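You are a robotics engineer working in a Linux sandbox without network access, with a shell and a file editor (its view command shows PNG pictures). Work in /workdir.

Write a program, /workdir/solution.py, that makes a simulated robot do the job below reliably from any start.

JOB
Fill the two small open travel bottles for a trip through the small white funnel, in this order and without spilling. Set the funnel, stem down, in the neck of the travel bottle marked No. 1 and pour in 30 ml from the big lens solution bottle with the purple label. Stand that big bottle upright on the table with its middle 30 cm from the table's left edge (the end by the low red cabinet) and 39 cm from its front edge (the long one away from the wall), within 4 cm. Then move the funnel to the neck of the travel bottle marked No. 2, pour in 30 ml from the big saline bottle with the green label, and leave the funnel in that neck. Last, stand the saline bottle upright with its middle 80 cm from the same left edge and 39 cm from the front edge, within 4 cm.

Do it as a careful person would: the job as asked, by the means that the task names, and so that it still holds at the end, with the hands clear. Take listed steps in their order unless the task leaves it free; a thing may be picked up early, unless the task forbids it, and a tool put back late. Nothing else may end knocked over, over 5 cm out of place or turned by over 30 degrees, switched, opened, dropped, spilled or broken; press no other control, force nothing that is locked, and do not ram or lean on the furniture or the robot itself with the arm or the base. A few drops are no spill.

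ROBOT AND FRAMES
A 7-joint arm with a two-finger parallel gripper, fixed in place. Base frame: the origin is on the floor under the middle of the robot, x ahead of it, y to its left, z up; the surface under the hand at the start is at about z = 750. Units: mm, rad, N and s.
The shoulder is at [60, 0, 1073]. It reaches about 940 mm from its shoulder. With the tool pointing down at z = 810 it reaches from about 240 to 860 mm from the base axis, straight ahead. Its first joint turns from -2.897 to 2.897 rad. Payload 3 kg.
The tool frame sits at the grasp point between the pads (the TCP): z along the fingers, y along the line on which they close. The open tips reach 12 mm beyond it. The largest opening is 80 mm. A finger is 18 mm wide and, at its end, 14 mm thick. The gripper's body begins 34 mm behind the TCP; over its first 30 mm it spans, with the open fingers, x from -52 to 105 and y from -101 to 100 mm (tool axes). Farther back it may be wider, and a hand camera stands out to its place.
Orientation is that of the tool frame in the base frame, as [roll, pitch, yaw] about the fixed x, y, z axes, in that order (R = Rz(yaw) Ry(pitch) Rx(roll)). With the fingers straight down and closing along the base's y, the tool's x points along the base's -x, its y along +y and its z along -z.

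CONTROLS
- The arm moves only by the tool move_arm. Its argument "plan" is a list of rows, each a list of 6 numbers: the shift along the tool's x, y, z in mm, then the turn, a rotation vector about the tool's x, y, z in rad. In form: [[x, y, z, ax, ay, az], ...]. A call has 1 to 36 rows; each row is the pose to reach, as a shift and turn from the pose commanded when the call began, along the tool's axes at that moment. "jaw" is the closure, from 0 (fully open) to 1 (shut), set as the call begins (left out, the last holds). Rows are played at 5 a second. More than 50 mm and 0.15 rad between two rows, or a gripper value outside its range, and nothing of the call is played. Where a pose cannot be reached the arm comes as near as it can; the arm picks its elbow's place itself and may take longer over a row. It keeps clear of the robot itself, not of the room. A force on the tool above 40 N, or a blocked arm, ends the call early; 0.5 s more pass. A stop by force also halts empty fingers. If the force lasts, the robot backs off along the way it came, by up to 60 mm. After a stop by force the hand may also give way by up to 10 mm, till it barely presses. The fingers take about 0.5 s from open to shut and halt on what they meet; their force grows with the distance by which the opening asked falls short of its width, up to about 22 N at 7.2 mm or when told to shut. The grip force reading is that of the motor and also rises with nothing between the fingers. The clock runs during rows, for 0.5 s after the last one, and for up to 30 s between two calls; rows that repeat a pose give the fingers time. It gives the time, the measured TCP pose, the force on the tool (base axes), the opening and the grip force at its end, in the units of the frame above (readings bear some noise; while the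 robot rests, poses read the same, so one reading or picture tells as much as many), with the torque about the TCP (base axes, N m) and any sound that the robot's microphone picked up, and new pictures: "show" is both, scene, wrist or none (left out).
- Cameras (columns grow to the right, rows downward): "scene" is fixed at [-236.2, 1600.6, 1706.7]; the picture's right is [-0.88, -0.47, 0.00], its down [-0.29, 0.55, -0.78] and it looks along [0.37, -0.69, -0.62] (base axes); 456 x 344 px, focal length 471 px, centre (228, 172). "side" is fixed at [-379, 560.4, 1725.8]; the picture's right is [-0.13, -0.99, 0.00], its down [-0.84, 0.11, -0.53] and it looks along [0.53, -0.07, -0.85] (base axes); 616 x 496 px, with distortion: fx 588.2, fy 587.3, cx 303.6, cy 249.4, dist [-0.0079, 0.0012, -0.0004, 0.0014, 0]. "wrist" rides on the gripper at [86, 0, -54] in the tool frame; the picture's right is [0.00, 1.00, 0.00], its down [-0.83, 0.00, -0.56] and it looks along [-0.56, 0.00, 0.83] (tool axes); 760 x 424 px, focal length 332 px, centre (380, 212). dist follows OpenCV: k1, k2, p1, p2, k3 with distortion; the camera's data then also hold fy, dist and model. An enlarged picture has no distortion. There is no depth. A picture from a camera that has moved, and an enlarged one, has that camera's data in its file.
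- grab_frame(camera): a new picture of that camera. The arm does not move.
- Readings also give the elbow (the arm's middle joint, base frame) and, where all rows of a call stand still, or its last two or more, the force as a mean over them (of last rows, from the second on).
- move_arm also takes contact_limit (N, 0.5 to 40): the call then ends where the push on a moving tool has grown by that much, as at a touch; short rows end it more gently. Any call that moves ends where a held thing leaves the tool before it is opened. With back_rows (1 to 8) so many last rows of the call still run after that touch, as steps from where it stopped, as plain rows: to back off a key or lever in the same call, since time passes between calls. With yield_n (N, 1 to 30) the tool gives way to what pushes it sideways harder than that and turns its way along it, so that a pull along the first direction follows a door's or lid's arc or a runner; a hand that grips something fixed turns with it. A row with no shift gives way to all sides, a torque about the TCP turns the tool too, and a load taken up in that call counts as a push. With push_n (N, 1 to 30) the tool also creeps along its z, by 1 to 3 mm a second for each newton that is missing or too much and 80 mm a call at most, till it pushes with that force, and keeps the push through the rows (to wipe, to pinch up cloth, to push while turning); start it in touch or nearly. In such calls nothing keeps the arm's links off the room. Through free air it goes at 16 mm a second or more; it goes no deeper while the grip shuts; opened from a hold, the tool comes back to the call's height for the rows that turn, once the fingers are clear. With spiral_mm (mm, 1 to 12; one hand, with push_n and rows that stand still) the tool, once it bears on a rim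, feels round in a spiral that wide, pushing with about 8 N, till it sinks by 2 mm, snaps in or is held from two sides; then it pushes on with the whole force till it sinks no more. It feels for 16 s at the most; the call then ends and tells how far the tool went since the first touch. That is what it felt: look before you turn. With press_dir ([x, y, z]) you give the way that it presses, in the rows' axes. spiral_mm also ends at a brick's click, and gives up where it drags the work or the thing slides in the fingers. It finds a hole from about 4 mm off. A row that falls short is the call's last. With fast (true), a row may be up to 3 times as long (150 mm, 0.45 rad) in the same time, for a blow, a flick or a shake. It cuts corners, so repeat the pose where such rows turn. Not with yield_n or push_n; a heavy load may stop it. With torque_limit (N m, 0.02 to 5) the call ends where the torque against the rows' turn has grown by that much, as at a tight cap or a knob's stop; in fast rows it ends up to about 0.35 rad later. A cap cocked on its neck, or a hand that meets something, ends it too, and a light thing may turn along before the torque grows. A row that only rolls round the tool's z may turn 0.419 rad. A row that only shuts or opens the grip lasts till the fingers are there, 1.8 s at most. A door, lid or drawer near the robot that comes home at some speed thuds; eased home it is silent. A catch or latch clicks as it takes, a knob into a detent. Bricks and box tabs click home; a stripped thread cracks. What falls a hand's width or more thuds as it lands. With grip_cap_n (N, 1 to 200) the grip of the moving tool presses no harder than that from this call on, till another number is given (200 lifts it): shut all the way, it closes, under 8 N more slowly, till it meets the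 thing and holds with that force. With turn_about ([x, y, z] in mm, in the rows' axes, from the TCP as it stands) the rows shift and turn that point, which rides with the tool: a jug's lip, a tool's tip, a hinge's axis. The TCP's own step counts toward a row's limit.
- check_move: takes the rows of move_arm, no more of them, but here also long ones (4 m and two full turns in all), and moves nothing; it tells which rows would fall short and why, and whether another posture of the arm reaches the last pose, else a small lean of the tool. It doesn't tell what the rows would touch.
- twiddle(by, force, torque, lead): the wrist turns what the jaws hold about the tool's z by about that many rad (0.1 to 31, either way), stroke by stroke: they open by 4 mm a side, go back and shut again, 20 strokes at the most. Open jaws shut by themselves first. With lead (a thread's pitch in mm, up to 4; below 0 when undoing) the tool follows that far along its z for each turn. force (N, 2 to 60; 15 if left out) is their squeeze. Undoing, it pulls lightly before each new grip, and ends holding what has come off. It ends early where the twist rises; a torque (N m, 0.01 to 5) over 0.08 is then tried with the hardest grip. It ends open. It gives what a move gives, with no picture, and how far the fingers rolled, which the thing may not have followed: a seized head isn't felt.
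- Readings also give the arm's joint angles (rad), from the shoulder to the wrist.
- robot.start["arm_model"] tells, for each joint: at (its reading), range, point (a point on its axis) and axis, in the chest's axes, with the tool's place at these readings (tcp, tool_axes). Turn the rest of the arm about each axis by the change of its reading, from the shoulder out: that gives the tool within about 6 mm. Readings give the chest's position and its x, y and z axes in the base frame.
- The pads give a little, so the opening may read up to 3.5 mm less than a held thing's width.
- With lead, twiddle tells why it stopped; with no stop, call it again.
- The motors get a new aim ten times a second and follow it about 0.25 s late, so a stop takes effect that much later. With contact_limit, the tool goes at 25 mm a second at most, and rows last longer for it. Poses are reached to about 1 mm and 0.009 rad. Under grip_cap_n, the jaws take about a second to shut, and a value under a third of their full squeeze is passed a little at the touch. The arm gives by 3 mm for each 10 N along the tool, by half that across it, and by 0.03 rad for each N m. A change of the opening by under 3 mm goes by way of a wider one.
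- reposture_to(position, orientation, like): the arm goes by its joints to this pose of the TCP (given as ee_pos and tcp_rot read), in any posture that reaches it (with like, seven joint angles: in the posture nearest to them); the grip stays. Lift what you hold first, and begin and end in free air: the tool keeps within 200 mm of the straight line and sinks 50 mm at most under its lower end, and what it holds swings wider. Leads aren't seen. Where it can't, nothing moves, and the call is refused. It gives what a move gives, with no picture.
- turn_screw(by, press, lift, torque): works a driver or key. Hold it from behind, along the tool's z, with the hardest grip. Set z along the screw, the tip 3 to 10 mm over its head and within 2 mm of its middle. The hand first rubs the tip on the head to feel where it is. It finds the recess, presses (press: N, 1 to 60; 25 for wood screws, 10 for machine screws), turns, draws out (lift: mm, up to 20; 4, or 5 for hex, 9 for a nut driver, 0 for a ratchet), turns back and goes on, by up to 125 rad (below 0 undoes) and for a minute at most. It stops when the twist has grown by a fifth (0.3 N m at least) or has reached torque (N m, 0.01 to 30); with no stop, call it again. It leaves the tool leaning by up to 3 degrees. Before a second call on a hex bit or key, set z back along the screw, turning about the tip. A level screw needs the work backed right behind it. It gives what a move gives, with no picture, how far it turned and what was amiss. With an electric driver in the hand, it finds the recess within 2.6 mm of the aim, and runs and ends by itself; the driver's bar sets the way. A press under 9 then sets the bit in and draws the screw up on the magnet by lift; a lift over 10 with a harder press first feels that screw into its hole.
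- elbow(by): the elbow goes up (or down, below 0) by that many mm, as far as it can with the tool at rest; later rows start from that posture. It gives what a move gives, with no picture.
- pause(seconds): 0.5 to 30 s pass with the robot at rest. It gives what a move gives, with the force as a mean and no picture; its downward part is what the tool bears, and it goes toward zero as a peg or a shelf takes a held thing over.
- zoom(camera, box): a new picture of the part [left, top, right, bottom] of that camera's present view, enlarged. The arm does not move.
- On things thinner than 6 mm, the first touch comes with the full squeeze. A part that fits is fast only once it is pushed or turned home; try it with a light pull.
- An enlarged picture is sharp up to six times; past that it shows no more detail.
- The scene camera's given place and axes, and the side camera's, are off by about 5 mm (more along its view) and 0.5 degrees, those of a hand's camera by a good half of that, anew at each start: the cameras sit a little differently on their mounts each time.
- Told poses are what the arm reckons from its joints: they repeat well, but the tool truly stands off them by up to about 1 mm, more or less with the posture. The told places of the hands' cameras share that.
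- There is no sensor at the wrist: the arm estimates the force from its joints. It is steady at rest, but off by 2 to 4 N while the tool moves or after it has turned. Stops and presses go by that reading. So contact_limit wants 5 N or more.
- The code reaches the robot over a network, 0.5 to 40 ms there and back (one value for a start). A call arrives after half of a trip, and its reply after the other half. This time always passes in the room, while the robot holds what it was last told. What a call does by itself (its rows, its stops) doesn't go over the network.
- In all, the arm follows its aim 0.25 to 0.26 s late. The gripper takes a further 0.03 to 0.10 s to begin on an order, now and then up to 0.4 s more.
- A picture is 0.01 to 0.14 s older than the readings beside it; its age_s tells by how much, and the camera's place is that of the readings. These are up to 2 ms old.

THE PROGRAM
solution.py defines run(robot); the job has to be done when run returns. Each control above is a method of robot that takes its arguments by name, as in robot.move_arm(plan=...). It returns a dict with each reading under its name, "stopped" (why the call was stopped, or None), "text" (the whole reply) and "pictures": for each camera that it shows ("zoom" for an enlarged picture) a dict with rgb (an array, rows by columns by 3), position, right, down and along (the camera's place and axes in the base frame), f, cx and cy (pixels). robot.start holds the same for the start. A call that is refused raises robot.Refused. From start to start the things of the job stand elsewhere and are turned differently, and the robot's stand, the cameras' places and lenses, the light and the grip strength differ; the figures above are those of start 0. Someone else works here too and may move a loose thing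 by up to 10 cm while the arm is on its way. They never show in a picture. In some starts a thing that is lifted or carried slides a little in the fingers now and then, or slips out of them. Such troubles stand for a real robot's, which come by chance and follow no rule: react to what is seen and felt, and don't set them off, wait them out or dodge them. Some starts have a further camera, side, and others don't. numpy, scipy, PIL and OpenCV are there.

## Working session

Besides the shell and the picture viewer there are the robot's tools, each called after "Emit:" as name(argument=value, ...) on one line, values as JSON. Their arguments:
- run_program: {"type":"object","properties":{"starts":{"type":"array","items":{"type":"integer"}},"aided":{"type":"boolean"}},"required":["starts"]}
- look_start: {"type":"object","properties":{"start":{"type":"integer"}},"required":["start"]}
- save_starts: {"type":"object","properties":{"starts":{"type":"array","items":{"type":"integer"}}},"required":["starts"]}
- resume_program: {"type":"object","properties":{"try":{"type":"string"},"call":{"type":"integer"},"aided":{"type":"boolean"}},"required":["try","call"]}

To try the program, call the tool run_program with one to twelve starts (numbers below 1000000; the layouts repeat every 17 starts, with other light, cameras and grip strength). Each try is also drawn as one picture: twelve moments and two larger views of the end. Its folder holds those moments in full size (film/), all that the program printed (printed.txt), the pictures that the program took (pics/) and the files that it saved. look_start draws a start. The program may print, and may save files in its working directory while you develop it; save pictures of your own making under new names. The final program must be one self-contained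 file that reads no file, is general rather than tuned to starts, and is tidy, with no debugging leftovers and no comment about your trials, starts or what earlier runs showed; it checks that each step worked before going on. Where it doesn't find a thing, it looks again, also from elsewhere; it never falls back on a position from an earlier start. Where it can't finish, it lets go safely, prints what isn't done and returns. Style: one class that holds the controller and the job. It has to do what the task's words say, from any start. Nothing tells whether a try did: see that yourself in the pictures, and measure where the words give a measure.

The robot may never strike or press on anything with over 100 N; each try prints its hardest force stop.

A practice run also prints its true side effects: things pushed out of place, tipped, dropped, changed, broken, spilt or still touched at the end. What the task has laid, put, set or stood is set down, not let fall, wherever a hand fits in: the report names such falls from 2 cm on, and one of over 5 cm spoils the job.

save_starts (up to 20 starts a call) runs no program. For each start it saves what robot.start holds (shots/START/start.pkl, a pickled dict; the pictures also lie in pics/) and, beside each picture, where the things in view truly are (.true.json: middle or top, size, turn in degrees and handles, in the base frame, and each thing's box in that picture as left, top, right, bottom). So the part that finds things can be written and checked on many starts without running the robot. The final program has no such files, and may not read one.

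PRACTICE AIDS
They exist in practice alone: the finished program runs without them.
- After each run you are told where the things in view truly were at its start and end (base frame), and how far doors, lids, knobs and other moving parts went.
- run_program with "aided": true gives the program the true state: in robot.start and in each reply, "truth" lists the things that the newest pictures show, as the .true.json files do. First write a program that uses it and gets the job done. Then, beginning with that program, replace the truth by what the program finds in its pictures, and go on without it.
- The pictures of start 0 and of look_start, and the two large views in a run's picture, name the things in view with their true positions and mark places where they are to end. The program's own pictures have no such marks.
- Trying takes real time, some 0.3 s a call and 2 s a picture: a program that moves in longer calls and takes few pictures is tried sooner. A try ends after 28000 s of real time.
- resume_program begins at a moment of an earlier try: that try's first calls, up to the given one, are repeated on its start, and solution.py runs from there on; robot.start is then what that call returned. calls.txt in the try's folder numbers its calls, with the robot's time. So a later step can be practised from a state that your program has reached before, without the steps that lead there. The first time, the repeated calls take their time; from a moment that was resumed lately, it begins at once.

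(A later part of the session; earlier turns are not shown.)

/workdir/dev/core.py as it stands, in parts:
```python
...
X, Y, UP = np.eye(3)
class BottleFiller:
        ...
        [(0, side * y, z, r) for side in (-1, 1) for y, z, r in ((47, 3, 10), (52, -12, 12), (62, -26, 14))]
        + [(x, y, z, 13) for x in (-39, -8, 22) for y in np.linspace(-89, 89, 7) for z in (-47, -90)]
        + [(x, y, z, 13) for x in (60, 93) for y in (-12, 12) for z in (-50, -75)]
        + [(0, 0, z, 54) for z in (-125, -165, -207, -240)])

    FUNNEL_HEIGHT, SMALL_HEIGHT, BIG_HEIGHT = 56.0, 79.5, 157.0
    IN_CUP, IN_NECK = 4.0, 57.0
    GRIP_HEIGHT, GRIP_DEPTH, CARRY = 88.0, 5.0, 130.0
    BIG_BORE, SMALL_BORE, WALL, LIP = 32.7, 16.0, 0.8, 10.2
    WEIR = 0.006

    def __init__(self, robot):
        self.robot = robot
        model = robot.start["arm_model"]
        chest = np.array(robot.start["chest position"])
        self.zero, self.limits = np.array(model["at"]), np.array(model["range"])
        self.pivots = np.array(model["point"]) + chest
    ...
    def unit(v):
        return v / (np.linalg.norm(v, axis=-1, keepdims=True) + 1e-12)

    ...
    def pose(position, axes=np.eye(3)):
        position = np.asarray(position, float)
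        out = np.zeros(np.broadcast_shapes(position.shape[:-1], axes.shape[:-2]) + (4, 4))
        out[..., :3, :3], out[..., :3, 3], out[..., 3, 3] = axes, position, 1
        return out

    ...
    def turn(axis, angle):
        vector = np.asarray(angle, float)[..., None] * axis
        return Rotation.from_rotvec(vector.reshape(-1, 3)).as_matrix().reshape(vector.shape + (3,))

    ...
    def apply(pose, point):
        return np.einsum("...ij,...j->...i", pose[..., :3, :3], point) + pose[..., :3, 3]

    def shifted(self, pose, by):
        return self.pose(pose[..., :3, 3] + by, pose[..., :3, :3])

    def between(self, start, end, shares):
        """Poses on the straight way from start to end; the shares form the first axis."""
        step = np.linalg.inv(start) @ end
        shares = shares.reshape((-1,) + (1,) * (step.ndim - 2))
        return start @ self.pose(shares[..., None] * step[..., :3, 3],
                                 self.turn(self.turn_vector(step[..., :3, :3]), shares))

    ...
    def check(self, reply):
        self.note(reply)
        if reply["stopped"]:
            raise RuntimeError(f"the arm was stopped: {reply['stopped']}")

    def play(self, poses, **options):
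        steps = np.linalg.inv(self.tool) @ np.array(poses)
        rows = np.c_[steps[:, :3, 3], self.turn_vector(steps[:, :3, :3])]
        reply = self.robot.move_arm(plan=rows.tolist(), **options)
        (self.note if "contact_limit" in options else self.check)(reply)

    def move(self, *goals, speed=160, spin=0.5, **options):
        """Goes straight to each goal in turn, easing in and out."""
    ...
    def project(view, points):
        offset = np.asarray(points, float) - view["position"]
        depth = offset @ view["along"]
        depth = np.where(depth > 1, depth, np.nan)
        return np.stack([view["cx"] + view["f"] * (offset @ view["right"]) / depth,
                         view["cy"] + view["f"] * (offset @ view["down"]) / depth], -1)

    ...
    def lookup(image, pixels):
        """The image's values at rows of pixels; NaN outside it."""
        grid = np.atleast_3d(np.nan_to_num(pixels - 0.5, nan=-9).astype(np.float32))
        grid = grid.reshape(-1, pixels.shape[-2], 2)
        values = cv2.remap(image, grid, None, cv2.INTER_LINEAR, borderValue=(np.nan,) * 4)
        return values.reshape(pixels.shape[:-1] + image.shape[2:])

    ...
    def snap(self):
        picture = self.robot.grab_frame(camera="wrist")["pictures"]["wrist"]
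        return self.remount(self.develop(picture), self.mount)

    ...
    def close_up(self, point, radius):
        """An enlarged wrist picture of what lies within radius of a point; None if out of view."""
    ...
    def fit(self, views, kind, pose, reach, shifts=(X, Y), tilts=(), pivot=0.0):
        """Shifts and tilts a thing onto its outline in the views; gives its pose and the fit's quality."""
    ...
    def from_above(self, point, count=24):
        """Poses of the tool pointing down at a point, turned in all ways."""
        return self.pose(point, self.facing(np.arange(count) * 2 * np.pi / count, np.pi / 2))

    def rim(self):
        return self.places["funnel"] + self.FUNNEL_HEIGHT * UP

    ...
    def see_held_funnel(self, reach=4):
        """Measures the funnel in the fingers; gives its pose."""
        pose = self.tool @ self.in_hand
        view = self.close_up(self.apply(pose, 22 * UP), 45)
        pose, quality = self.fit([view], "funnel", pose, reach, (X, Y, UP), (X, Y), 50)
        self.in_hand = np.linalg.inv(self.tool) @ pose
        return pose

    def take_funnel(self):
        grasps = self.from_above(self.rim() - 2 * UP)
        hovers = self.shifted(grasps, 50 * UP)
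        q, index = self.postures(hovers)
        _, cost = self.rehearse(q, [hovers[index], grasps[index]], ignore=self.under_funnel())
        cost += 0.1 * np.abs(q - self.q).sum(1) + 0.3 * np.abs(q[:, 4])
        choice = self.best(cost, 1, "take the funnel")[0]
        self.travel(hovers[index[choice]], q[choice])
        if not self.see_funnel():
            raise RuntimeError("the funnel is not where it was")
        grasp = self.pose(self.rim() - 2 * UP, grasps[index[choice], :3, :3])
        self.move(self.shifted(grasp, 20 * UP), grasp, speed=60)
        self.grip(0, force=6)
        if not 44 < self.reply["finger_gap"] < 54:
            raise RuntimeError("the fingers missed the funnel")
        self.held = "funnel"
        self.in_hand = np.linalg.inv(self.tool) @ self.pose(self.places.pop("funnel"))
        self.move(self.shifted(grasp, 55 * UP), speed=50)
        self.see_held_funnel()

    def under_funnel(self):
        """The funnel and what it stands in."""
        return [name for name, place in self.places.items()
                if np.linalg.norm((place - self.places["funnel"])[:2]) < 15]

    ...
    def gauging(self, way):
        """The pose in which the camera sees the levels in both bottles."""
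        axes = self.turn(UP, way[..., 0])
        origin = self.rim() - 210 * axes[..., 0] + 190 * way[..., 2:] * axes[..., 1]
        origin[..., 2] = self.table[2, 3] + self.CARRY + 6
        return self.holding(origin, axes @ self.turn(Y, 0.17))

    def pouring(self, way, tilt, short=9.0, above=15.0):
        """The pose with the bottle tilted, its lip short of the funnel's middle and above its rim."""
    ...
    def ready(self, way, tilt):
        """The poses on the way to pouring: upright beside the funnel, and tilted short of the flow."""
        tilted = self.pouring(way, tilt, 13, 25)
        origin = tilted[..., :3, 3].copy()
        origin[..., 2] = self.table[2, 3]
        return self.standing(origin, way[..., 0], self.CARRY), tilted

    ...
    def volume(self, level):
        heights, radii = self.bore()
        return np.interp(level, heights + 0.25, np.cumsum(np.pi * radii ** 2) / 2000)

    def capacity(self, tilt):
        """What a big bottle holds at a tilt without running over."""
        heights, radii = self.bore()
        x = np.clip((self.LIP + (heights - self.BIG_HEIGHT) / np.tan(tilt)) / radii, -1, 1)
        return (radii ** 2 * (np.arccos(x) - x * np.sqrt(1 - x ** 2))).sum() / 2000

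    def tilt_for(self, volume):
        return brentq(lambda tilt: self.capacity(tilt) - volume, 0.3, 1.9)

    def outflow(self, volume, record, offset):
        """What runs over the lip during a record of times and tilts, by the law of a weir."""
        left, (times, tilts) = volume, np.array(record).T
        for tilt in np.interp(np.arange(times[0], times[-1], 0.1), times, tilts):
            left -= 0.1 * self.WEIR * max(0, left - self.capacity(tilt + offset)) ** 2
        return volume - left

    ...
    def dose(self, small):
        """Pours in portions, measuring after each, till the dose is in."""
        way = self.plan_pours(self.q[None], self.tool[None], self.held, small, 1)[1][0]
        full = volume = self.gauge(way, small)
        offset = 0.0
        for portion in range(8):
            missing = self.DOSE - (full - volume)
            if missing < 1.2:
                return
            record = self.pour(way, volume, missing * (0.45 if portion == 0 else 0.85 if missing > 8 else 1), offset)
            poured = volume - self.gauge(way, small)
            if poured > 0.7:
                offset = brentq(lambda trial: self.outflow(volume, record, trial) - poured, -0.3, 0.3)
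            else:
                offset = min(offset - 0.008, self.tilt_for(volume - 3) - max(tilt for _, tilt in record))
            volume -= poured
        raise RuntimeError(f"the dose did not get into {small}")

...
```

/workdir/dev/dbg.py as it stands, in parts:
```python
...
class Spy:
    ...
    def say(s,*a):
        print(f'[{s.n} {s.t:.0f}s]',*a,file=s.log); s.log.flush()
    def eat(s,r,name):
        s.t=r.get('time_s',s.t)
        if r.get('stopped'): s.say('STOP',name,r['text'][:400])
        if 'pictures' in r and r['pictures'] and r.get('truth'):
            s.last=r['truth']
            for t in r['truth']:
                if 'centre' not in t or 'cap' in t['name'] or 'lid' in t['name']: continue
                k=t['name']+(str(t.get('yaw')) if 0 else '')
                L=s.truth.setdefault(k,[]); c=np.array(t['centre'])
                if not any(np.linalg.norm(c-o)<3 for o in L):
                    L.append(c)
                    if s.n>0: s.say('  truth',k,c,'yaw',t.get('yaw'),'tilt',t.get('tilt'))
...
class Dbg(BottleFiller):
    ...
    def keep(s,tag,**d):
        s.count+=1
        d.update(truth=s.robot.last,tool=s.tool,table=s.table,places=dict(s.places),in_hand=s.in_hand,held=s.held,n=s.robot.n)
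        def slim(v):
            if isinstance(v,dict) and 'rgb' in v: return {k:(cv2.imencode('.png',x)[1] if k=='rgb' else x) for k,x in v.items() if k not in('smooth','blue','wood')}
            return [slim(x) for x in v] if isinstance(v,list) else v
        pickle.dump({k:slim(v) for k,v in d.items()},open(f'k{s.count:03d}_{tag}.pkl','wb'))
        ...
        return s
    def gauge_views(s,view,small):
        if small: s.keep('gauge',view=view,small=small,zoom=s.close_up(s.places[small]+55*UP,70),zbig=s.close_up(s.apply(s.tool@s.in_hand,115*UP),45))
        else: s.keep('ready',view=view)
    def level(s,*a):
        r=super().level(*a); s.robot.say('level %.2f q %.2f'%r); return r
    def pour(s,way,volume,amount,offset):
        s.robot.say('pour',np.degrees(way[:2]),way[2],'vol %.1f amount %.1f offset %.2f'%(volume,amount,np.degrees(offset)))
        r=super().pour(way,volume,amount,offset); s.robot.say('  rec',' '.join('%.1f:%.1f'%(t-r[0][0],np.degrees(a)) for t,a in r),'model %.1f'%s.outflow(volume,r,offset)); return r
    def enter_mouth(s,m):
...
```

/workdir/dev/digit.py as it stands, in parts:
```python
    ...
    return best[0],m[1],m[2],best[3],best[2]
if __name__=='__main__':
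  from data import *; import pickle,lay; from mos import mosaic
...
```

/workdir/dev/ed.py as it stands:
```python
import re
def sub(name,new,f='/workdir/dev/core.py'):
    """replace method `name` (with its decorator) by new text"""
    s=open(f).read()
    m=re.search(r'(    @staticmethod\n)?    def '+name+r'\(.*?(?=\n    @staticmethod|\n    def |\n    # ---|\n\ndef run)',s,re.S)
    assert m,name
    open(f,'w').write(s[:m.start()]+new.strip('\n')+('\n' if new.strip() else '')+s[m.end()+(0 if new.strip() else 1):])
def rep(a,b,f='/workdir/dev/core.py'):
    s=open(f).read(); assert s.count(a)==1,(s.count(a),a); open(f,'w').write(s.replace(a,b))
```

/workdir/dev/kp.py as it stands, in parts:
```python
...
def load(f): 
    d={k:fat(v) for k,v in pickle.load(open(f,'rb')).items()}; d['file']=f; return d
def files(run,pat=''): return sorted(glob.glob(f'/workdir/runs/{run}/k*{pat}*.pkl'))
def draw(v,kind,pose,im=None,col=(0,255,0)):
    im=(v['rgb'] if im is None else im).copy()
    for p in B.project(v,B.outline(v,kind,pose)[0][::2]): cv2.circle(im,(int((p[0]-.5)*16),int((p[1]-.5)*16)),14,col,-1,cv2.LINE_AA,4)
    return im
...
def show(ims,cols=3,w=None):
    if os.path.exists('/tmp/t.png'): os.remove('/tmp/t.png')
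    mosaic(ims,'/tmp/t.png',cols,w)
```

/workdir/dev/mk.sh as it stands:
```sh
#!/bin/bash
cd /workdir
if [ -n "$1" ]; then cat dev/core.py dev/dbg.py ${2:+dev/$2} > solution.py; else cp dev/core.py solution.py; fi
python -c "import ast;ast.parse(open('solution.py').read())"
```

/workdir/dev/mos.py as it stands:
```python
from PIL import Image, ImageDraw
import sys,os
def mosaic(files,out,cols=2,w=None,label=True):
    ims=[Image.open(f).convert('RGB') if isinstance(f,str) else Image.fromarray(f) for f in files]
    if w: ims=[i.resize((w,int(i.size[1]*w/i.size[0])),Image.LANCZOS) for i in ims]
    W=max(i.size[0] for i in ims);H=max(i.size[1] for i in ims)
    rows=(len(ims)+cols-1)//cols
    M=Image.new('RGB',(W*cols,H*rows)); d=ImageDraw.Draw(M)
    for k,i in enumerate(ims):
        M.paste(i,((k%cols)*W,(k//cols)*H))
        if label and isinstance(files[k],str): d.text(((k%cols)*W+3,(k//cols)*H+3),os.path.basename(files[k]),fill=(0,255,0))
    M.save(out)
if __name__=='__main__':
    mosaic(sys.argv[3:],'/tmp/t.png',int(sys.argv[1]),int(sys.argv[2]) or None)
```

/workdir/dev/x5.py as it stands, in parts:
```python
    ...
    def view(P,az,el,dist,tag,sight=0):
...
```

View /tmp/t.png

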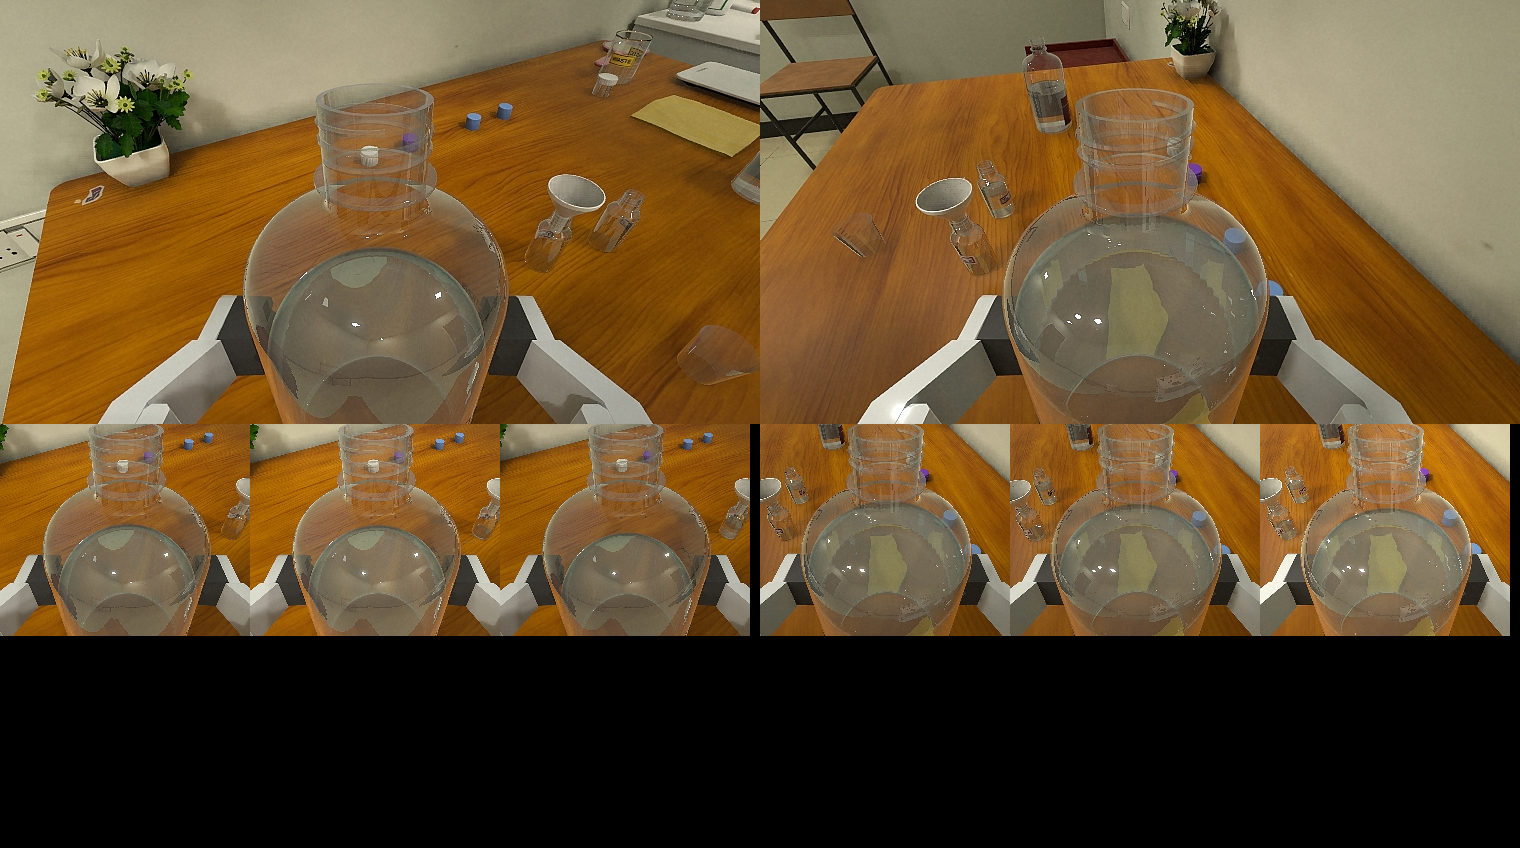

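```bash
cd /workdir/dev; cat >> kp.py <<'E'
def unroll(view,pose,radius,low,high,dl=.1,amax=70,da=1,key='smooth'):
    levels, angles = np.arange(high,low,-dl), np.radians(np.arange(-amax,amax+.01,da)); axis = pose[:3, 2]
    aside = B.unit(np.cross(axis, pose[:3, 3] - view["position"]))
    ring = radius * (np.cos(angles)[:, None] * np.cross(aside, axis) + np.sin(angles)[:, None] * aside)
    points = pose[:3, 3] + ring + (levels[:, None, None] - ring[:, 2:] / axis[2]) * axis
    return np.nan_to_num(B.lookup(view[key], B.project(view, points)))
E
python - <<'E'
from kp import *
D=[load(f) for f in files('014_start0','gauge')]
a=np.hstack([(unroll(d['zbig'],d['tool']@d['in_hand'],32.7,*((72,93) if i<6 else (89,110)),da=.92)*1.4).clip(0,255).astype(np.uint8) for i,d in enumerate(D)])
b=np.hstack([cv2.resize(d['zoom']['rgb'][110:400,305:458],None,fx=1,fy=1) for d in D])
show([np.vstack([a,b])],1)
E
```

```text
(no output)
```

View /tmp/t.png

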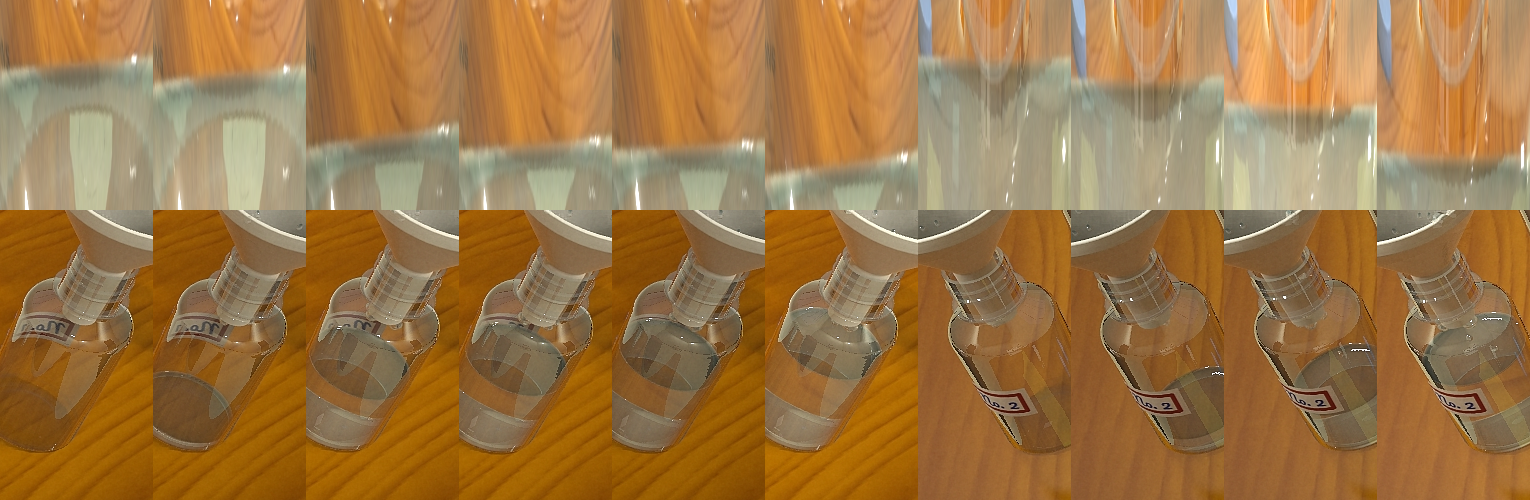

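```bash
cd /workdir/dev; cat > t_lev.py <<'E'
from kp import *
def grey(v): return v['smooth'][...,1]/v['smooth'][...,0]
def disc(v,pose,r,levels,a0=0,a1=360,w=.35,feat=grey):
    ang=np.radians(np.arange(a0,a1,3.)); axis=pose[:3,2]; aside=B.unit(np.cross(axis,pose[:3,3]-v['position']))
    ring=np.cos(ang)[:,None]*np.cross(aside,axis)+np.sin(ang)[:,None]*aside
    f=cv2.GaussianBlur(feat(v),(0,0),.8); vals=[]
    for rr in (r-w*1.5,r+w*1.5):
        P=pose[:3,3]+rr*ring+(levels[:,None,None]-rr*ring[:,2:]/axis[2])*axis
        vals.append(B.lookup(f,B.project(v,P)))
    return np.nan_to_num(np.tanh((vals[0]-vals[1])/.08))
if __name__=='__main__':
  D=[load(f) for f in files(sys.argv[1],'gauge')]; rows=[]
  for i,d in enumerate(D):
    L=np.arange(60,112,.05); S=disc(d['zbig'],d['tool']@d['in_hand'],32.7,L,-60,61,.4); n=S.shape[1]
    best=max(((np.mean([np.roll(S[:,j],int(round(k*np.sin(np.radians(-60+3*j))))) for j in range(n)],0),k) for k in range(-30,31)),key=lambda t:t[0].max())
    s=best[0]; top=s>s.max()-.1; lb=(L*top).sum()/top.sum()
    p,q=B.fit([d['zoom']],'small',B.pose(d['places'][d['small']]),2)
    l=np.arange(0,56,.1); s2=disc(d['zoom'],p,16,l).mean(1)
    if i==0 or d['small']!=D[i-1]['small']: ref=s2; l0=lb
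    e=s2-ref; rows.append(np.clip(np.r_[s2,[1]*5,e]*250+60,0,255))
    print('big %.2f q %.2f slant %d -> %.1f ml | small fit'%(lb,s.max(),best[1],(l0-lb)*3.359),p[:2,3]-d['places'][d['small']][:2],'%.2f level %.1f q %.2f raw %.1f q %.2f'%(q,l[e.argmax()],e.max(),l[s2.argmax()],s2.max()))
  show([np.repeat(np.array(rows,np.uint8),12,0)[...,None].repeat(3,2)],1)
E
python t_lev.py 014_start0
```

```text
big 86.35 q 0.99 slant -13 -> 0.0 ml | small fit [-0.71  1.37] 0.43 level 0.0 q 0.00 raw 55.9 q 0.36
big 85.32 q 0.99 slant -15 -> 3.4 ml | small fit [-0.78  1.63] 0.46 level 6.3 q 0.25 raw 55.6 q 0.36
big 79.12 q 0.99 slant -22 -> 24.3 ml | small fit [-0.47  1.56] 0.48 level 28.6 q 0.51 raw 28.9 q 0.51
big 78.35 q 0.99 slant -15 -> 26.9 ml | small fit [-0.61  1.47] 0.48 level 31.9 q 0.44 raw 31.9 q 0.57
big 78.17 q 0.99 slant -10 -> 27.5 ml | small fit [-0.31  1.39] 0.48 level 34.6 q 0.40 raw 34.6 q 0.65
big 76.37 q 0.99 slant -21 -> 33.5 ml | small fit [-0.61  1.59] 0.49 level 40.1 q 0.50 raw 40.1 q 0.67
big 103.75 q 0.87 slant -3 -> 0.0 ml | small fit [ 1.61 -0.54] 0.32 level 0.0 q 0.00 raw 55.9 q 0.27
big 101.50 q 0.88 slant -8 -> 7.6 ml | small fit [-0.65  0.22] 0.35 level 0.7 q 0.52 raw 0.6 q 0.43
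big 99.15 q 0.96 slant 3 -> 15.5 ml | small fit [0.22 0.02] 0.36 level 1.0 q 0.47 raw 1.1 q 0.37
big 94.12 q 0.97 slant 4 -> 32.3 ml | small fit [ 0.41 -0.05] 0.36 level 38.1 q 0.75 raw 38.0 q 0.64
```

```bash
cd /workdir/dev; cat > t_hand.py <<'E'
from t_lev import *
D=[load(f) for f in files(sys.argv[1],'gauge')+files(sys.argv[1],'ready')[::3]]; ims=[]
for d in D:
    T=d['tool']; p0=T@d['in_hand']
    p,q=B.fit([d['view']],'big',p0,4,(T[:3,0],T[:3,2],T[:3,1]),(T[:3,1],T[:3,2]),110); h=np.linalg.inv(T)@p
    s=''
    if 'zoom' in d:
        ps,_=B.fit([d['zoom']],'small',B.pose(d['places'][d['small']]),2); l=np.arange(20,50,.1)
        r=max((disc(d['zoom'],ps,r,l,w=.25).mean(1).max(),r) for r in np.arange(15,17,.1)); s='bore %.2f %.1f'%r
    print(d['file'][-9:-4],B.apply(h,(0,0,88)),B.apply(h,(0,0,157)),np.degrees(h[1:3,2]),'%.2f'%q,s); ims.append(draw(d['view'],'big',p)[:,200:560])
show([ims[i] for i in (0,6,10,12)],4)
E
python t_hand.py 014_start0; grep -A12 '"travel bottle"' ../shots/0/pics/000_side.true.json | tr -d '\n ' | cut -c1-300
```

```text
gauge [-0.26 -0.41  5.71] [68.74 -0.17  6.37] [0.2  0.55] 0.78 bore 0.26 15.2
gauge [-0.64 -0.54  5.98] [68.36 -0.28  6.61] [0.22 0.53] 0.78 bore 0.24 15.8
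gauge [-0.35 -0.77  5.63] [68.64 -0.54  6.17] [0.19 0.45] 0.78 bore 0.44 16.5
gauge [-0.31 -0.39  5.58] [68.69 -0.18  6.  ] [0.17 0.35] 0.78 bore 0.49 16.3
gauge [ 0.03 -0.23  5.66] [69.02  0.    5.98] [0.2  0.27] 0.78 bore 0.55 16.2
gauge [-0.26 -0.67  5.65] [68.74 -0.48  6.03] [0.15 0.32] 0.77 bore 0.58 16.3
gauge [-0.86 -0.01  4.84] [68.13  0.05  5.85] [0.05 0.84] 0.84 bore 0.21 16.6
gauge [-0.92 -0.14  4.79] [68.07 -0.04  5.76] [0.08 0.8 ] 0.85 bore 0.22 16.5
gauge [-0.6   0.07  5.03] [68.39  0.11  5.94] [0.04 0.76] 0.84 bore 0.30 15.0
gauge [-0.71  0.12  4.73] [68.28  0.09  5.53] [-0.03  0.66] 0.83 bore 0.58 16.4
ready [-0.68 -0.16  5.84] [68.32 -0.13  6.29] [0.02 0.37] 0.81 
ready [-0.02 -0.09  6.06] [68.97 -0.32  6.29] [-0.19  0.19] 0.84 
ready [-0.5   0.    4.99] [68.5   0.1   5.58] [0.08 0.49] 0.81 
{"time_s":0.0,"things":[{"name":"smallfunnel","centre":[184.0,467.0,782.0],"size":[51.0,51.0,56.0],"yaw":-45.0,"tilt":0,"foot_top_z":[754.0,810.0],"box":[303,236,331,266]},{"name":"travelbottle","centre":[277.0,598.0,790.0],"size":[34.0,34.0,80.0],"yaw":99.0,"tilt":0,"foot_top_z":[750.0,829.0],"box"
```

```bash
cd /workdir/dev; python - <<'E'
from ed import *
sub('level','''
    def level(self, view, pose, bore, levels, sector):
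        """The height along a bottle's axis of the liquid's grey surface, and how plain its edge is."""
        angles, axis = np.linspace(-sector, sector, 90)[:, None], pose[:3, 2]
        aside = self.unit(np.cross(axis, pose[:3, 3] - view["position"]))
        ring = np.cos(angles) * np.cross(aside, axis) + np.sin(angles) * aside
        ring -= ring[:, 2:] / axis[2] * axis
        grey = cv2.GaussianBlur(view["smooth"][..., 1] / view["smooth"][..., 0], (0, 0), 0.8)
        middles = pose[:3, 3] + levels[:, None, None] * axis
        inner, outer = (self.lookup(grey, self.project(view, middles + r * ring)) for r in (bore - 0.5, bore + 0.5))
        score = np.nan_to_num(np.tanh((inner - outer) / 0.12)).mean(1)
        weights = np.maximum(0, score - score.max() + 0.1) * (np.abs(levels - levels[score.argmax()]) < 1.5)
        return weights @ levels / weights.sum(), score.max()

    def see_held_bottle(self, reach=5):
        """Measures the big bottle in the fingers; gives its pose and the picture."""
        view, (x, y, z) = self.snap(), self.tool[:3, :3].T
        pose, quality = self.fit([view], "big", self.tool @ self.in_hand, reach, (x, z, y), (y, z), 110)
        self.in_hand = np.linalg.inv(self.tool) @ pose
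        return pose, view
''')
sub('gauge','''
    def gauge(self, way):
        """Goes to the gauging pose; gives the volume in the held bottle."""
        self.move(self.gauging(way), speed=110, spin=0.4)
        self.check(self.robot.pause(seconds=1.5))
        pose, view = self.see_held_bottle()
        level, quality = self.level(view, pose, self.BIG_BORE, np.arange(55, 115, 0.05), 1.0)
        return self.volume(level)

    def filling(self, small, expected):
        """What a travel bottle holds by its own level, sought near the volume expected; None if unclear."""
        area = np.pi * self.SMALL_BORE ** 2 / 1000
        view = self.close_up(self.places[small] + 50 * UP, 62)
        pose, _ = self.fit([view], "small", self.pose(self.places[small]), 2)
        levels = 1 + expected / area + np.arange(-6, 6, 0.1)
        level, quality = self.level(view, pose, self.SMALL_BORE, levels, np.pi)
        return (level - 1) * area if quality > 0.35 else None
''')
sub('gauge_views','')
sub('pour','''
    def tip(self, way, tilt, rows, wait=0):
        """Waits, then tilts the bottle about its lip; gives the times and tilts that it went through."""
        def lean():
            return np.arccos((self.tool @ self.in_hand)[2, 2])

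        before, shares = lean(), np.r_[np.zeros(wait), np.arange(1, rows + 1) / rows]
        self.play(self.between(self.tool, self.pouring(way, tilt), shares))
        now = self.reply["time_s"]
        return [(now - 0.25 - 0.2 * rows, before), (now - 0.25, lean()), (now, lean())]

    def pour(self, way, volume, amount, offset):
        """Tilts the bottle till about that amount should have run out; gives the times and tilts."""
        brink = self.tilt_for(volume) - offset
        upright, tilted = self.ready(way, brink - 0.14)
        self.move(upright, speed=110)
        self.move(tilted, speed=60, spin=0.3)
        self.see_held_bottle()
        record = self.tip(way, brink - 0.03, 8)
        excess = min(18, np.sqrt(amount / self.WEIR / 3.5))
        record += self.tip(way, self.tilt_for(volume - excess - amount / 2) - offset, 5)
        now, tilt = record[-1]
        poured = [self.outflow(volume, record + [(now + 0.4 + 0.2 * wait, tilt), (now + 1 + 0.2 * wait, tilt - 0.08)],
                               offset) for wait in range(0, 33, 2)]
        record += self.tip(way, tilt - 0.08, 3, round(np.interp(amount, poured, range(0, 33, 2))))
        self.move(tilted, speed=12, spin=0.1)
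        self.move(upright, speed=60, spin=0.35)
        return record
''')
rep('''        full = volume = self.gauge(way, small)
        offset = 0.0''','''        full = volume = self.gauge(way)
        offset = -0.012''')
rep("poured = volume - self.gauge(way, small)\n","poured = volume - self.gauge(way)\n            self.filling(small, full - volume + poured)\n")
rep('''        left, (times, tilts) = volume, np.array(record).T
        for tilt in np.interp(np.arange(times[0], times[-1], 0.1), times, tilts):
            left -= 0.1 * self.WEIR * max(0, left - self.capacity(tilt + offset)) ** 2''','''        left, (times, tilts) = volume, np.array(record).T
        for capacity in self.capacity(np.interp(np.arange(times[0], times[-1], 0.05), times, tilts) + offset):
            left -= 0.05 * min(30, self.WEIR * max(0, left - capacity) ** 2)''')
rep("/ np.tan(tilt)) / radii, -1, 1)","/ np.tan(tilt)[..., None]) / radii, -1, 1)")
rep("x * np.sqrt(1 - x ** 2))).sum() / 2000","x * np.sqrt(1 - x ** 2))).sum(-1) / 2000")
rep("32.7, 16.0, 0.8, 10.2","32.7, 16.3, 0.8, 10.2")
rep('''        self.move(self.shifted(grasp, 55 * UP), speed=50)
        self.see_held_funnel()
''','''        for stand in stands:
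            if self.KINDS[stand] == "small":
                self.free_stem(stand)
        self.move(self.shifted(grasp, 55 * UP), speed=50)
        self.see_held_funnel()

    def free_stem(self, bottle):
        """Draws the stem a little way out of a neck, and rocks it loose if the bottle comes along."""
        seat, place = self.tool, self.places[bottle]
        for _ in range(5):
            self.move(self.shifted(seat, 9 * UP), speed=10)
            view = self.close_up(place + 40 * UP, 45)
            pose, _ = self.fit([view], "small", self.pose(place + 4 * UP), 7, (UP, seat[:3, 1]))
            if pose[2, 3] - place[2] < 4:
                return
            low = self.shifted(seat, 3 * UP)
            self.play([low] * 2 + [self.shifted(low, self.turn(UP, a)[:, 0] * 2) for a in np.arange(28) * 1.2] + [low])
        raise RuntimeError(f"the funnel sticks in {bottle}")
''')
rep("        grasps = self.from_above(self.rim() - 2 * UP)\n","        grasps, stands = self.from_above(self.rim() - 2 * UP), self.under_funnel()\n")
rep("ignore=self.under_funnel())","ignore=stands)")
import re
s=open('dbg.py').read(); a=s.index("    def gauge_views"); b=s.index("    def level(")
s=s[:a]+s[b:]
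s=s.replace("r=super().level(*a); s.robot.say('level %.2f q %.2f'%r); return r","r=super().level(*a); s.robot.say('level %.2f q %.2f'%r,'-> %.1f'%(s.volume(r[0]) if a[2]>20 else (r[0]-1)*.835)); s.keep('level',view=a[0],pose=a[1],bore=a[2],r=r); return r")
s=s.replace("s.robot.say('  rec',' '.join('%.1f:%.1f'%(t-r[0][0],np.degrees(a)) for t,a in r),","s.keep('pour',record=r,volume=volume,way=way); s.robot.say('  rec',' '.join('%.1f:%.1f'%(t-r[0][0],np.degrees(a)) for t,a in r[3:8]),")
s=s.replace("s.say('STOP',name,r['text'][:400])","s.say('STOP',name,r['stopped'],r.get('force'),r.get('finger_gap'))")
open('dbg.py','w').write(s)
E
./mk.sh d
```

```text
(no output)
```

Emit:
run_program(starts=[1,2,3,5,11,13], aided=true)

```text
start 1: the program ran to its end; ended at 96 s after 60 calls; force stops 0; side effects: travel tipped; travel was pushed out of place; picture: runs/015_start1/film.png
truly, at the start (base frame, mm): small funnel middle [184.0, 467.0, 782.0], turned -45.0 degrees; travel bottle middle [281.0, 612.0, 790.0], turned -79.0 degrees; lens solution bottle middle [104.0, 765.0, 828.0], turned 132.0 degrees; table top [343.0, 739.0, 750.0], turned -45.0 degrees; travel bottle middle [418.0, 497.0, 790.0], turned 115.0 degrees; saline bottle middle [490.0, 336.0, 828.0], turned -127.0 degrees
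truly, at the end (base frame, mm): small funnel middle [316.0, 681.0, 778.0], turned -79.0 degrees; travel bottle middle [270.0, 555.0, 767.0], turned 140.0 degrees; lens solution bottle middle [104.0, 765.0, 828.0], turned 132.0 degrees; table top [343.0, 739.0, 750.0], turned -45.0 degrees; travel bottle middle [418.0, 497.0, 790.0], turned 115.0 degrees; saline bottle middle [490.0, 336.0, 828.0], turned -127.0 degrees; dosing cup middle [184.0, 467.0, 771.0], turned -45.0 degrees; lens solution bottle flip lid middle [486.0, 841.0, 771.0], turned to -0.0 degrees (shut 0.0, open 150.0); lens solution bottle cap middle [487.0, 841.0, 759.0], turned -45.0 degrees; saline bottle flip lid middle [431.0, 897.0, 771.0], turned to -0.0 degrees (shut 0.0, open 150.0); saline bottle cap middle [430.0, 897.0, 759.0], turned -45.0 degrees; travel bottle cap middle [586.0, 742.0, 761.0], turned -45.0 degrees; travel bottle cap middle [642.0, 685.0, 761.0], turned -45.0 degrees
truly, parts that move: saline bottle flip lid turns from 0 (shut) to 150 (open) degrees: -0 at the start, -0 to -0 on the way, -0 at the end; lens solution bottle flip lid turns from 0 (shut) to 150 (open) degrees: -0 at the start, -0 to -0 on the way, -0 at the end
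RuntimeError: the funnel is not in the neck

start 2: the program ran to its end; ended at 407 s after 193 calls; force stops 0; side effects: none; picture: runs/015_start2/film.png
truly, at the start (base frame, mm): small funnel middle [219.0, 431.0, 782.0], turned -45.0 degrees; travel bottle middle [328.0, 508.0, 790.0], turned 5.0 degrees; lens solution bottle middle [213.0, 644.0, 828.0], turned 39.0 degrees; table top [378.0, 704.0, 750.0], turned -45.0 degrees; travel bottle middle [418.0, 443.0, 790.0], turned 155.0 degrees; saline bottle middle [492.0, 284.0, 828.0], turned 83.0 degrees; dosing cup middle [219.0, 431.0, 771.0], turned -45.0 degrees
truly, at the end (base frame, mm): small funnel middle [418.0, 443.0, 837.0], turned -69.0 degrees; travel bottle middle [328.0, 508.0, 790.0], turned 5.0 degrees; lens solution bottle middle [213.0, 782.0, 828.0], turned 74.0 degrees; table top [378.0, 704.0, 750.0], turned -45.0 degrees; travel bottle middle [418.0, 443.0, 790.0], turned 155.0 degrees; saline bottle middle [569.0, 430.0, 828.0], turned 53.0 degrees; microfibre cloth middle [732.0, 248.0, 753.0], its own corners [[611.0, 244.0, 753.0], [733.0, 131.0, 753.0], [848.0, 252.0, 753.0], [726.0, 365.0, 753.0]], 100% lying open; lens case cap middle [825.0, 437.0, 783.0], turned -45.0 degrees; waste beaker middle [921.0, 391.0, 797.0], turned -45.0 degrees; travel bottle cap middle [669.0, 642.0, 761.0], turned -45.0 degrees; travel bottle cap middle [613.0, 698.0, 761.0], turned -45.0 degrees; kitchen scale middle [917.0, 133.0, 759.0], turned -45.0 degrees; dosing cup middle [219.0, 431.0, 771.0], turned -45.0 degrees
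truly, parts that move: saline bottle flip lid turns from 0 (shut) to 150 (open) degrees: -0 at the start, -0 to -0 on the way, -0 at the end; lens solution bottle flip lid turns from 0 (shut) to 150 (open) degrees: -0 at the start, -0 to -0 on the way, -0 at the end

start 3: the program ran to its end; ended at 352 s after 193 calls; force stops 0; side effects: none; picture: runs/015_start3/film.png
truly, at the start (base frame, mm): small funnel middle [184.0, 467.0, 782.0], turned -45.0 degrees; travel bottle middle [186.0, 630.0, 790.0], turned 19.0 degrees; lens solution bottle middle [88.0, 682.0, 828.0], turned -45.0 degrees; table top [343.0, 739.0, 750.0], turned -45.0 degrees; travel bottle middle [283.0, 528.0, 790.0], turned 169.0 degrees; saline bottle middle [395.0, 332.0, 828.0], turned 54.0 degrees
truly, at the end (base frame, mm): small funnel middle [283.0, 528.0, 836.0], turned -60.0 degrees; travel bottle middle [186.0, 630.0, 790.0], turned 19.0 degrees; lens solution bottle middle [176.0, 822.0, 828.0], turned -16.0 degrees; table top [343.0, 739.0, 750.0], turned -45.0 degrees; travel bottle middle [283.0, 528.0, 790.0], turned 168.0 degrees; saline bottle middle [395.0, 332.0, 828.0], turned 54.0 degrees; microfibre cloth middle [697.0, 283.0, 753.0], its own corners [[576.0, 279.0, 753.0], [698.0, 166.0, 753.0], [813.0, 287.0, 753.0], [690.0, 400.0, 753.0]], 100% lying open; dosing cup middle [184.0, 467.0, 771.0], turned -45.0 degrees; lens case cap middle [745.0, 427.0, 783.0], turned -45.0 degrees; travel bottle cap middle [590.0, 632.0, 761.0], turned -45.0 degrees; travel bottle cap middle [533.0, 689.0, 761.0], turned -45.0 degrees; waste beaker middle [841.0, 381.0, 797.0], turned -45.0 degrees; kitchen scale middle [837.0, 123.0,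 759.0], turned -45.0 degrees
truly, parts that move: saline bottle flip lid turns from 0 (shut) to 150 (open) degrees: -0 at the start, -0 to -0 on the way, -0 at the end; lens solution bottle flip lid turns from 0 (shut) to 150 (open) degrees: -0 at the start, -0 to -0 on the way, -0 at the end
RuntimeError: the saline bottle is not where it was

start 5: the program ran to its end; ended at 393 s after 189 calls; force stops 0; side effects: none; picture: runs/015_start5/film.png
truly, at the start (base frame, mm): small funnel middle [410.0, 100.0, 782.0], turned -90.0 degrees; travel bottle middle [562.0, 87.0, 790.0], turned 84.0 degrees; lens solution bottle middle [563.0, 342.0, 828.0], turned 113.0 degrees; table top [715.0, 180.0, 750.0], turned -90.0 degrees; travel bottle middle [570.0, 12.0, 790.0], turned -59.0 degrees; saline bottle middle [542.0, -150.0, 828.0], turned -64.0 degrees; dosing cup middle [410.0, 100.0, 771.0], turned -90.0 degrees
truly, at the end (base frame, mm): small funnel middle [570.0, 12.0, 833.0], turned -118.0 degrees; travel bottle middle [560.0, 89.0, 790.0], turned 88.0 degrees; lens solution bottle middle [654.0, 350.0, 828.0], turned 137.0 degrees; table top [715.0, 180.0, 750.0], turned -90.0 degrees; travel bottle middle [570.0, 12.0, 790.0], turned -58.0 degrees; saline bottle middle [656.0, -149.0, 828.0], turned -92.0 degrees; microfibre cloth middle [643.0, -392.0, 753.0], its own corners [[554.0, -310.0, 753.0], [561.0, -476.0, 753.0], [727.0, -472.0, 753.0], [721.0, -306.0, 753.0]], 100% lying open; lens case cap middle [839.0, -325.0, 783.0], turned -90.0 degrees; waste beaker middle [874.0, -425.0, 797.0], turned -90.0 degrees; travel bottle cap middle [874.0, -70.0, 761.0], turned -90.0 degrees; travel bottle cap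 middle [874.0, 10.0, 761.0], turned -90.0 degrees; kitchen scale middle [689.0, -605.0, 759.0], turned -90.0 degrees; dosing cup middle [410.0, 100.0, 771.0], turned -90.0 degrees
truly, parts that move: lens solution bottle flip lid turns from 0 (shut) to 150 (open) degrees: -0 at the start, -0 to -0 on the way, -0 at the end; saline bottle flip lid turns from 0 (shut) to 150 (open) degrees: -0 at the start, -0 to -0 on the way, -0 at the end

start 11: the program ran to its end; ended at 459 s after 208 calls; force stops 0; side effects: none; picture: runs/015_start11/film.png
truly, at the start (base frame, mm): small funnel middle [184.0, 467.0, 782.0], turned -45.0 degrees; travel bottle middle [190.0, 687.0, 790.0], turned -95.0 degrees; lens solution bottle middle [84.0, 800.0, 828.0], turned 139.0 degrees; table top [343.0, 739.0, 750.0], turned -45.0 degrees; travel bottle middle [237.0, 610.0, 790.0], turned 97.0 degrees; saline bottle middle [419.0, 388.0, 828.0], turned -161.0 degrees
truly, at the end (base frame, mm): small funnel middle [237.0, 610.0, 833.0], turned -23.0 degrees; travel bottle middle [189.0, 687.0, 790.0], turned -94.0 degrees; lens solution bottle middle [162.0, 820.0, 828.0], turned 127.0 degrees; table top [343.0, 739.0, 750.0], turned -45.0 degrees; travel bottle middle [237.0, 610.0, 790.0], turned 97.0 degrees; saline bottle middle [530.0, 467.0, 828.0], turned 172.0 degrees; microfibre cloth middle [697.0, 284.0, 753.0], its own corners [[576.0, 279.0, 753.0], [698.0, 166.0, 753.0], [812.0, 287.0, 753.0], [690.0, 400.0, 753.0]], 100% lying open; lens case cap middle [796.0, 478.0, 783.0], turned -45.0 degrees; waste beaker middle [892.0, 432.0, 797.0], turned -45.0 degrees; travel bottle cap middle [640.0, 683.0, 761.0], turned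 -45.0 degrees; travel bottle cap middle [584.0, 740.0, 761.0], turned -45.0 degrees; kitchen scale middle [888.0, 174.0, 759.0], turned -45.0 degrees; dosing cup middle [184.0, 467.0, 771.0], turned -45.0 degrees
truly, parts that move: saline bottle flip lid turns from 0 (shut) to 150 (open) degrees: -0 at the start, -0 to -0 on the way, -0 at the end; lens solution bottle flip lid turns from 0 (shut) to 150 (open) degrees: -0 at the start, -0 to -0 on the way, -0 at the end

start 13: the program ran to its end; ended at 410 s after 191 calls; force stops 0; side effects: none; picture: runs/015_start13/film.png
truly, at the start (base frame, mm): small funnel middle [410.0, 150.0, 782.0], turned -90.0 degrees; travel bottle middle [574.0, 102.0, 790.0], turned 136.0 degrees; lens solution bottle middle [563.0, 302.0, 828.0], turned -17.0 degrees; table top [715.0, 230.0, 750.0], turned -90.0 degrees; travel bottle middle [586.0, 40.0, 790.0], turned -90.0 degrees; saline bottle middle [511.0, -61.0, 828.0], turned 108.0 degrees; dosing cup middle [410.0, 150.0, 771.0], turned -90.0 degrees
truly, at the end (base frame, mm): small funnel middle [586.0, 40.0, 833.0], turned -90.0 degrees; travel bottle middle [574.0, 102.0, 790.0], turned 135.0 degrees; lens solution bottle middle [657.0, 404.0, 828.0], turned 7.0 degrees; table top [715.0, 230.0, 750.0], turned -90.0 degrees; travel bottle middle [586.0, 40.0, 790.0], turned -90.0 degrees; saline bottle middle [656.0, -95.0, 828.0], turned 72.0 degrees; microfibre cloth middle [643.0, -342.0, 753.0], its own corners [[554.0, -260.0, 753.0], [560.0, -426.0, 753.0], [727.0, -422.0, 753.0], [721.0, -256.0, 753.0]], 100% lying open; lens case cap middle [851.0, -275.0, 783.0], turned -90.0 degrees; lens case middle [851.0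, -275.0, 768.0], turned -90.0 degrees; waste beaker middle [886.0, -375.0, 797.0], turned -90.0 degrees; travel bottle cap middle [886.0, -20.0, 761.0], turned -90.0 degrees; travel bottle cap middle [886.0, 60.0, 761.0], turned -90.0 degrees; kitchen scale middle [701.0, -555.0, 759.0], turned -90.0 degrees; dosing cup middle [410.0, 150.0, 771.0], turned -90.0 degrees
truly, parts that move: lens solution bottle flip lid turns from 0 (shut) to 150 (open) degrees: -0 at the start, -0 to -0 on the way, -0 at the end; saline bottle flip lid turns from 0 (shut) to 150 (open) degrees: -0 at the start, -0 to -0 on the way, -0 at the end
```

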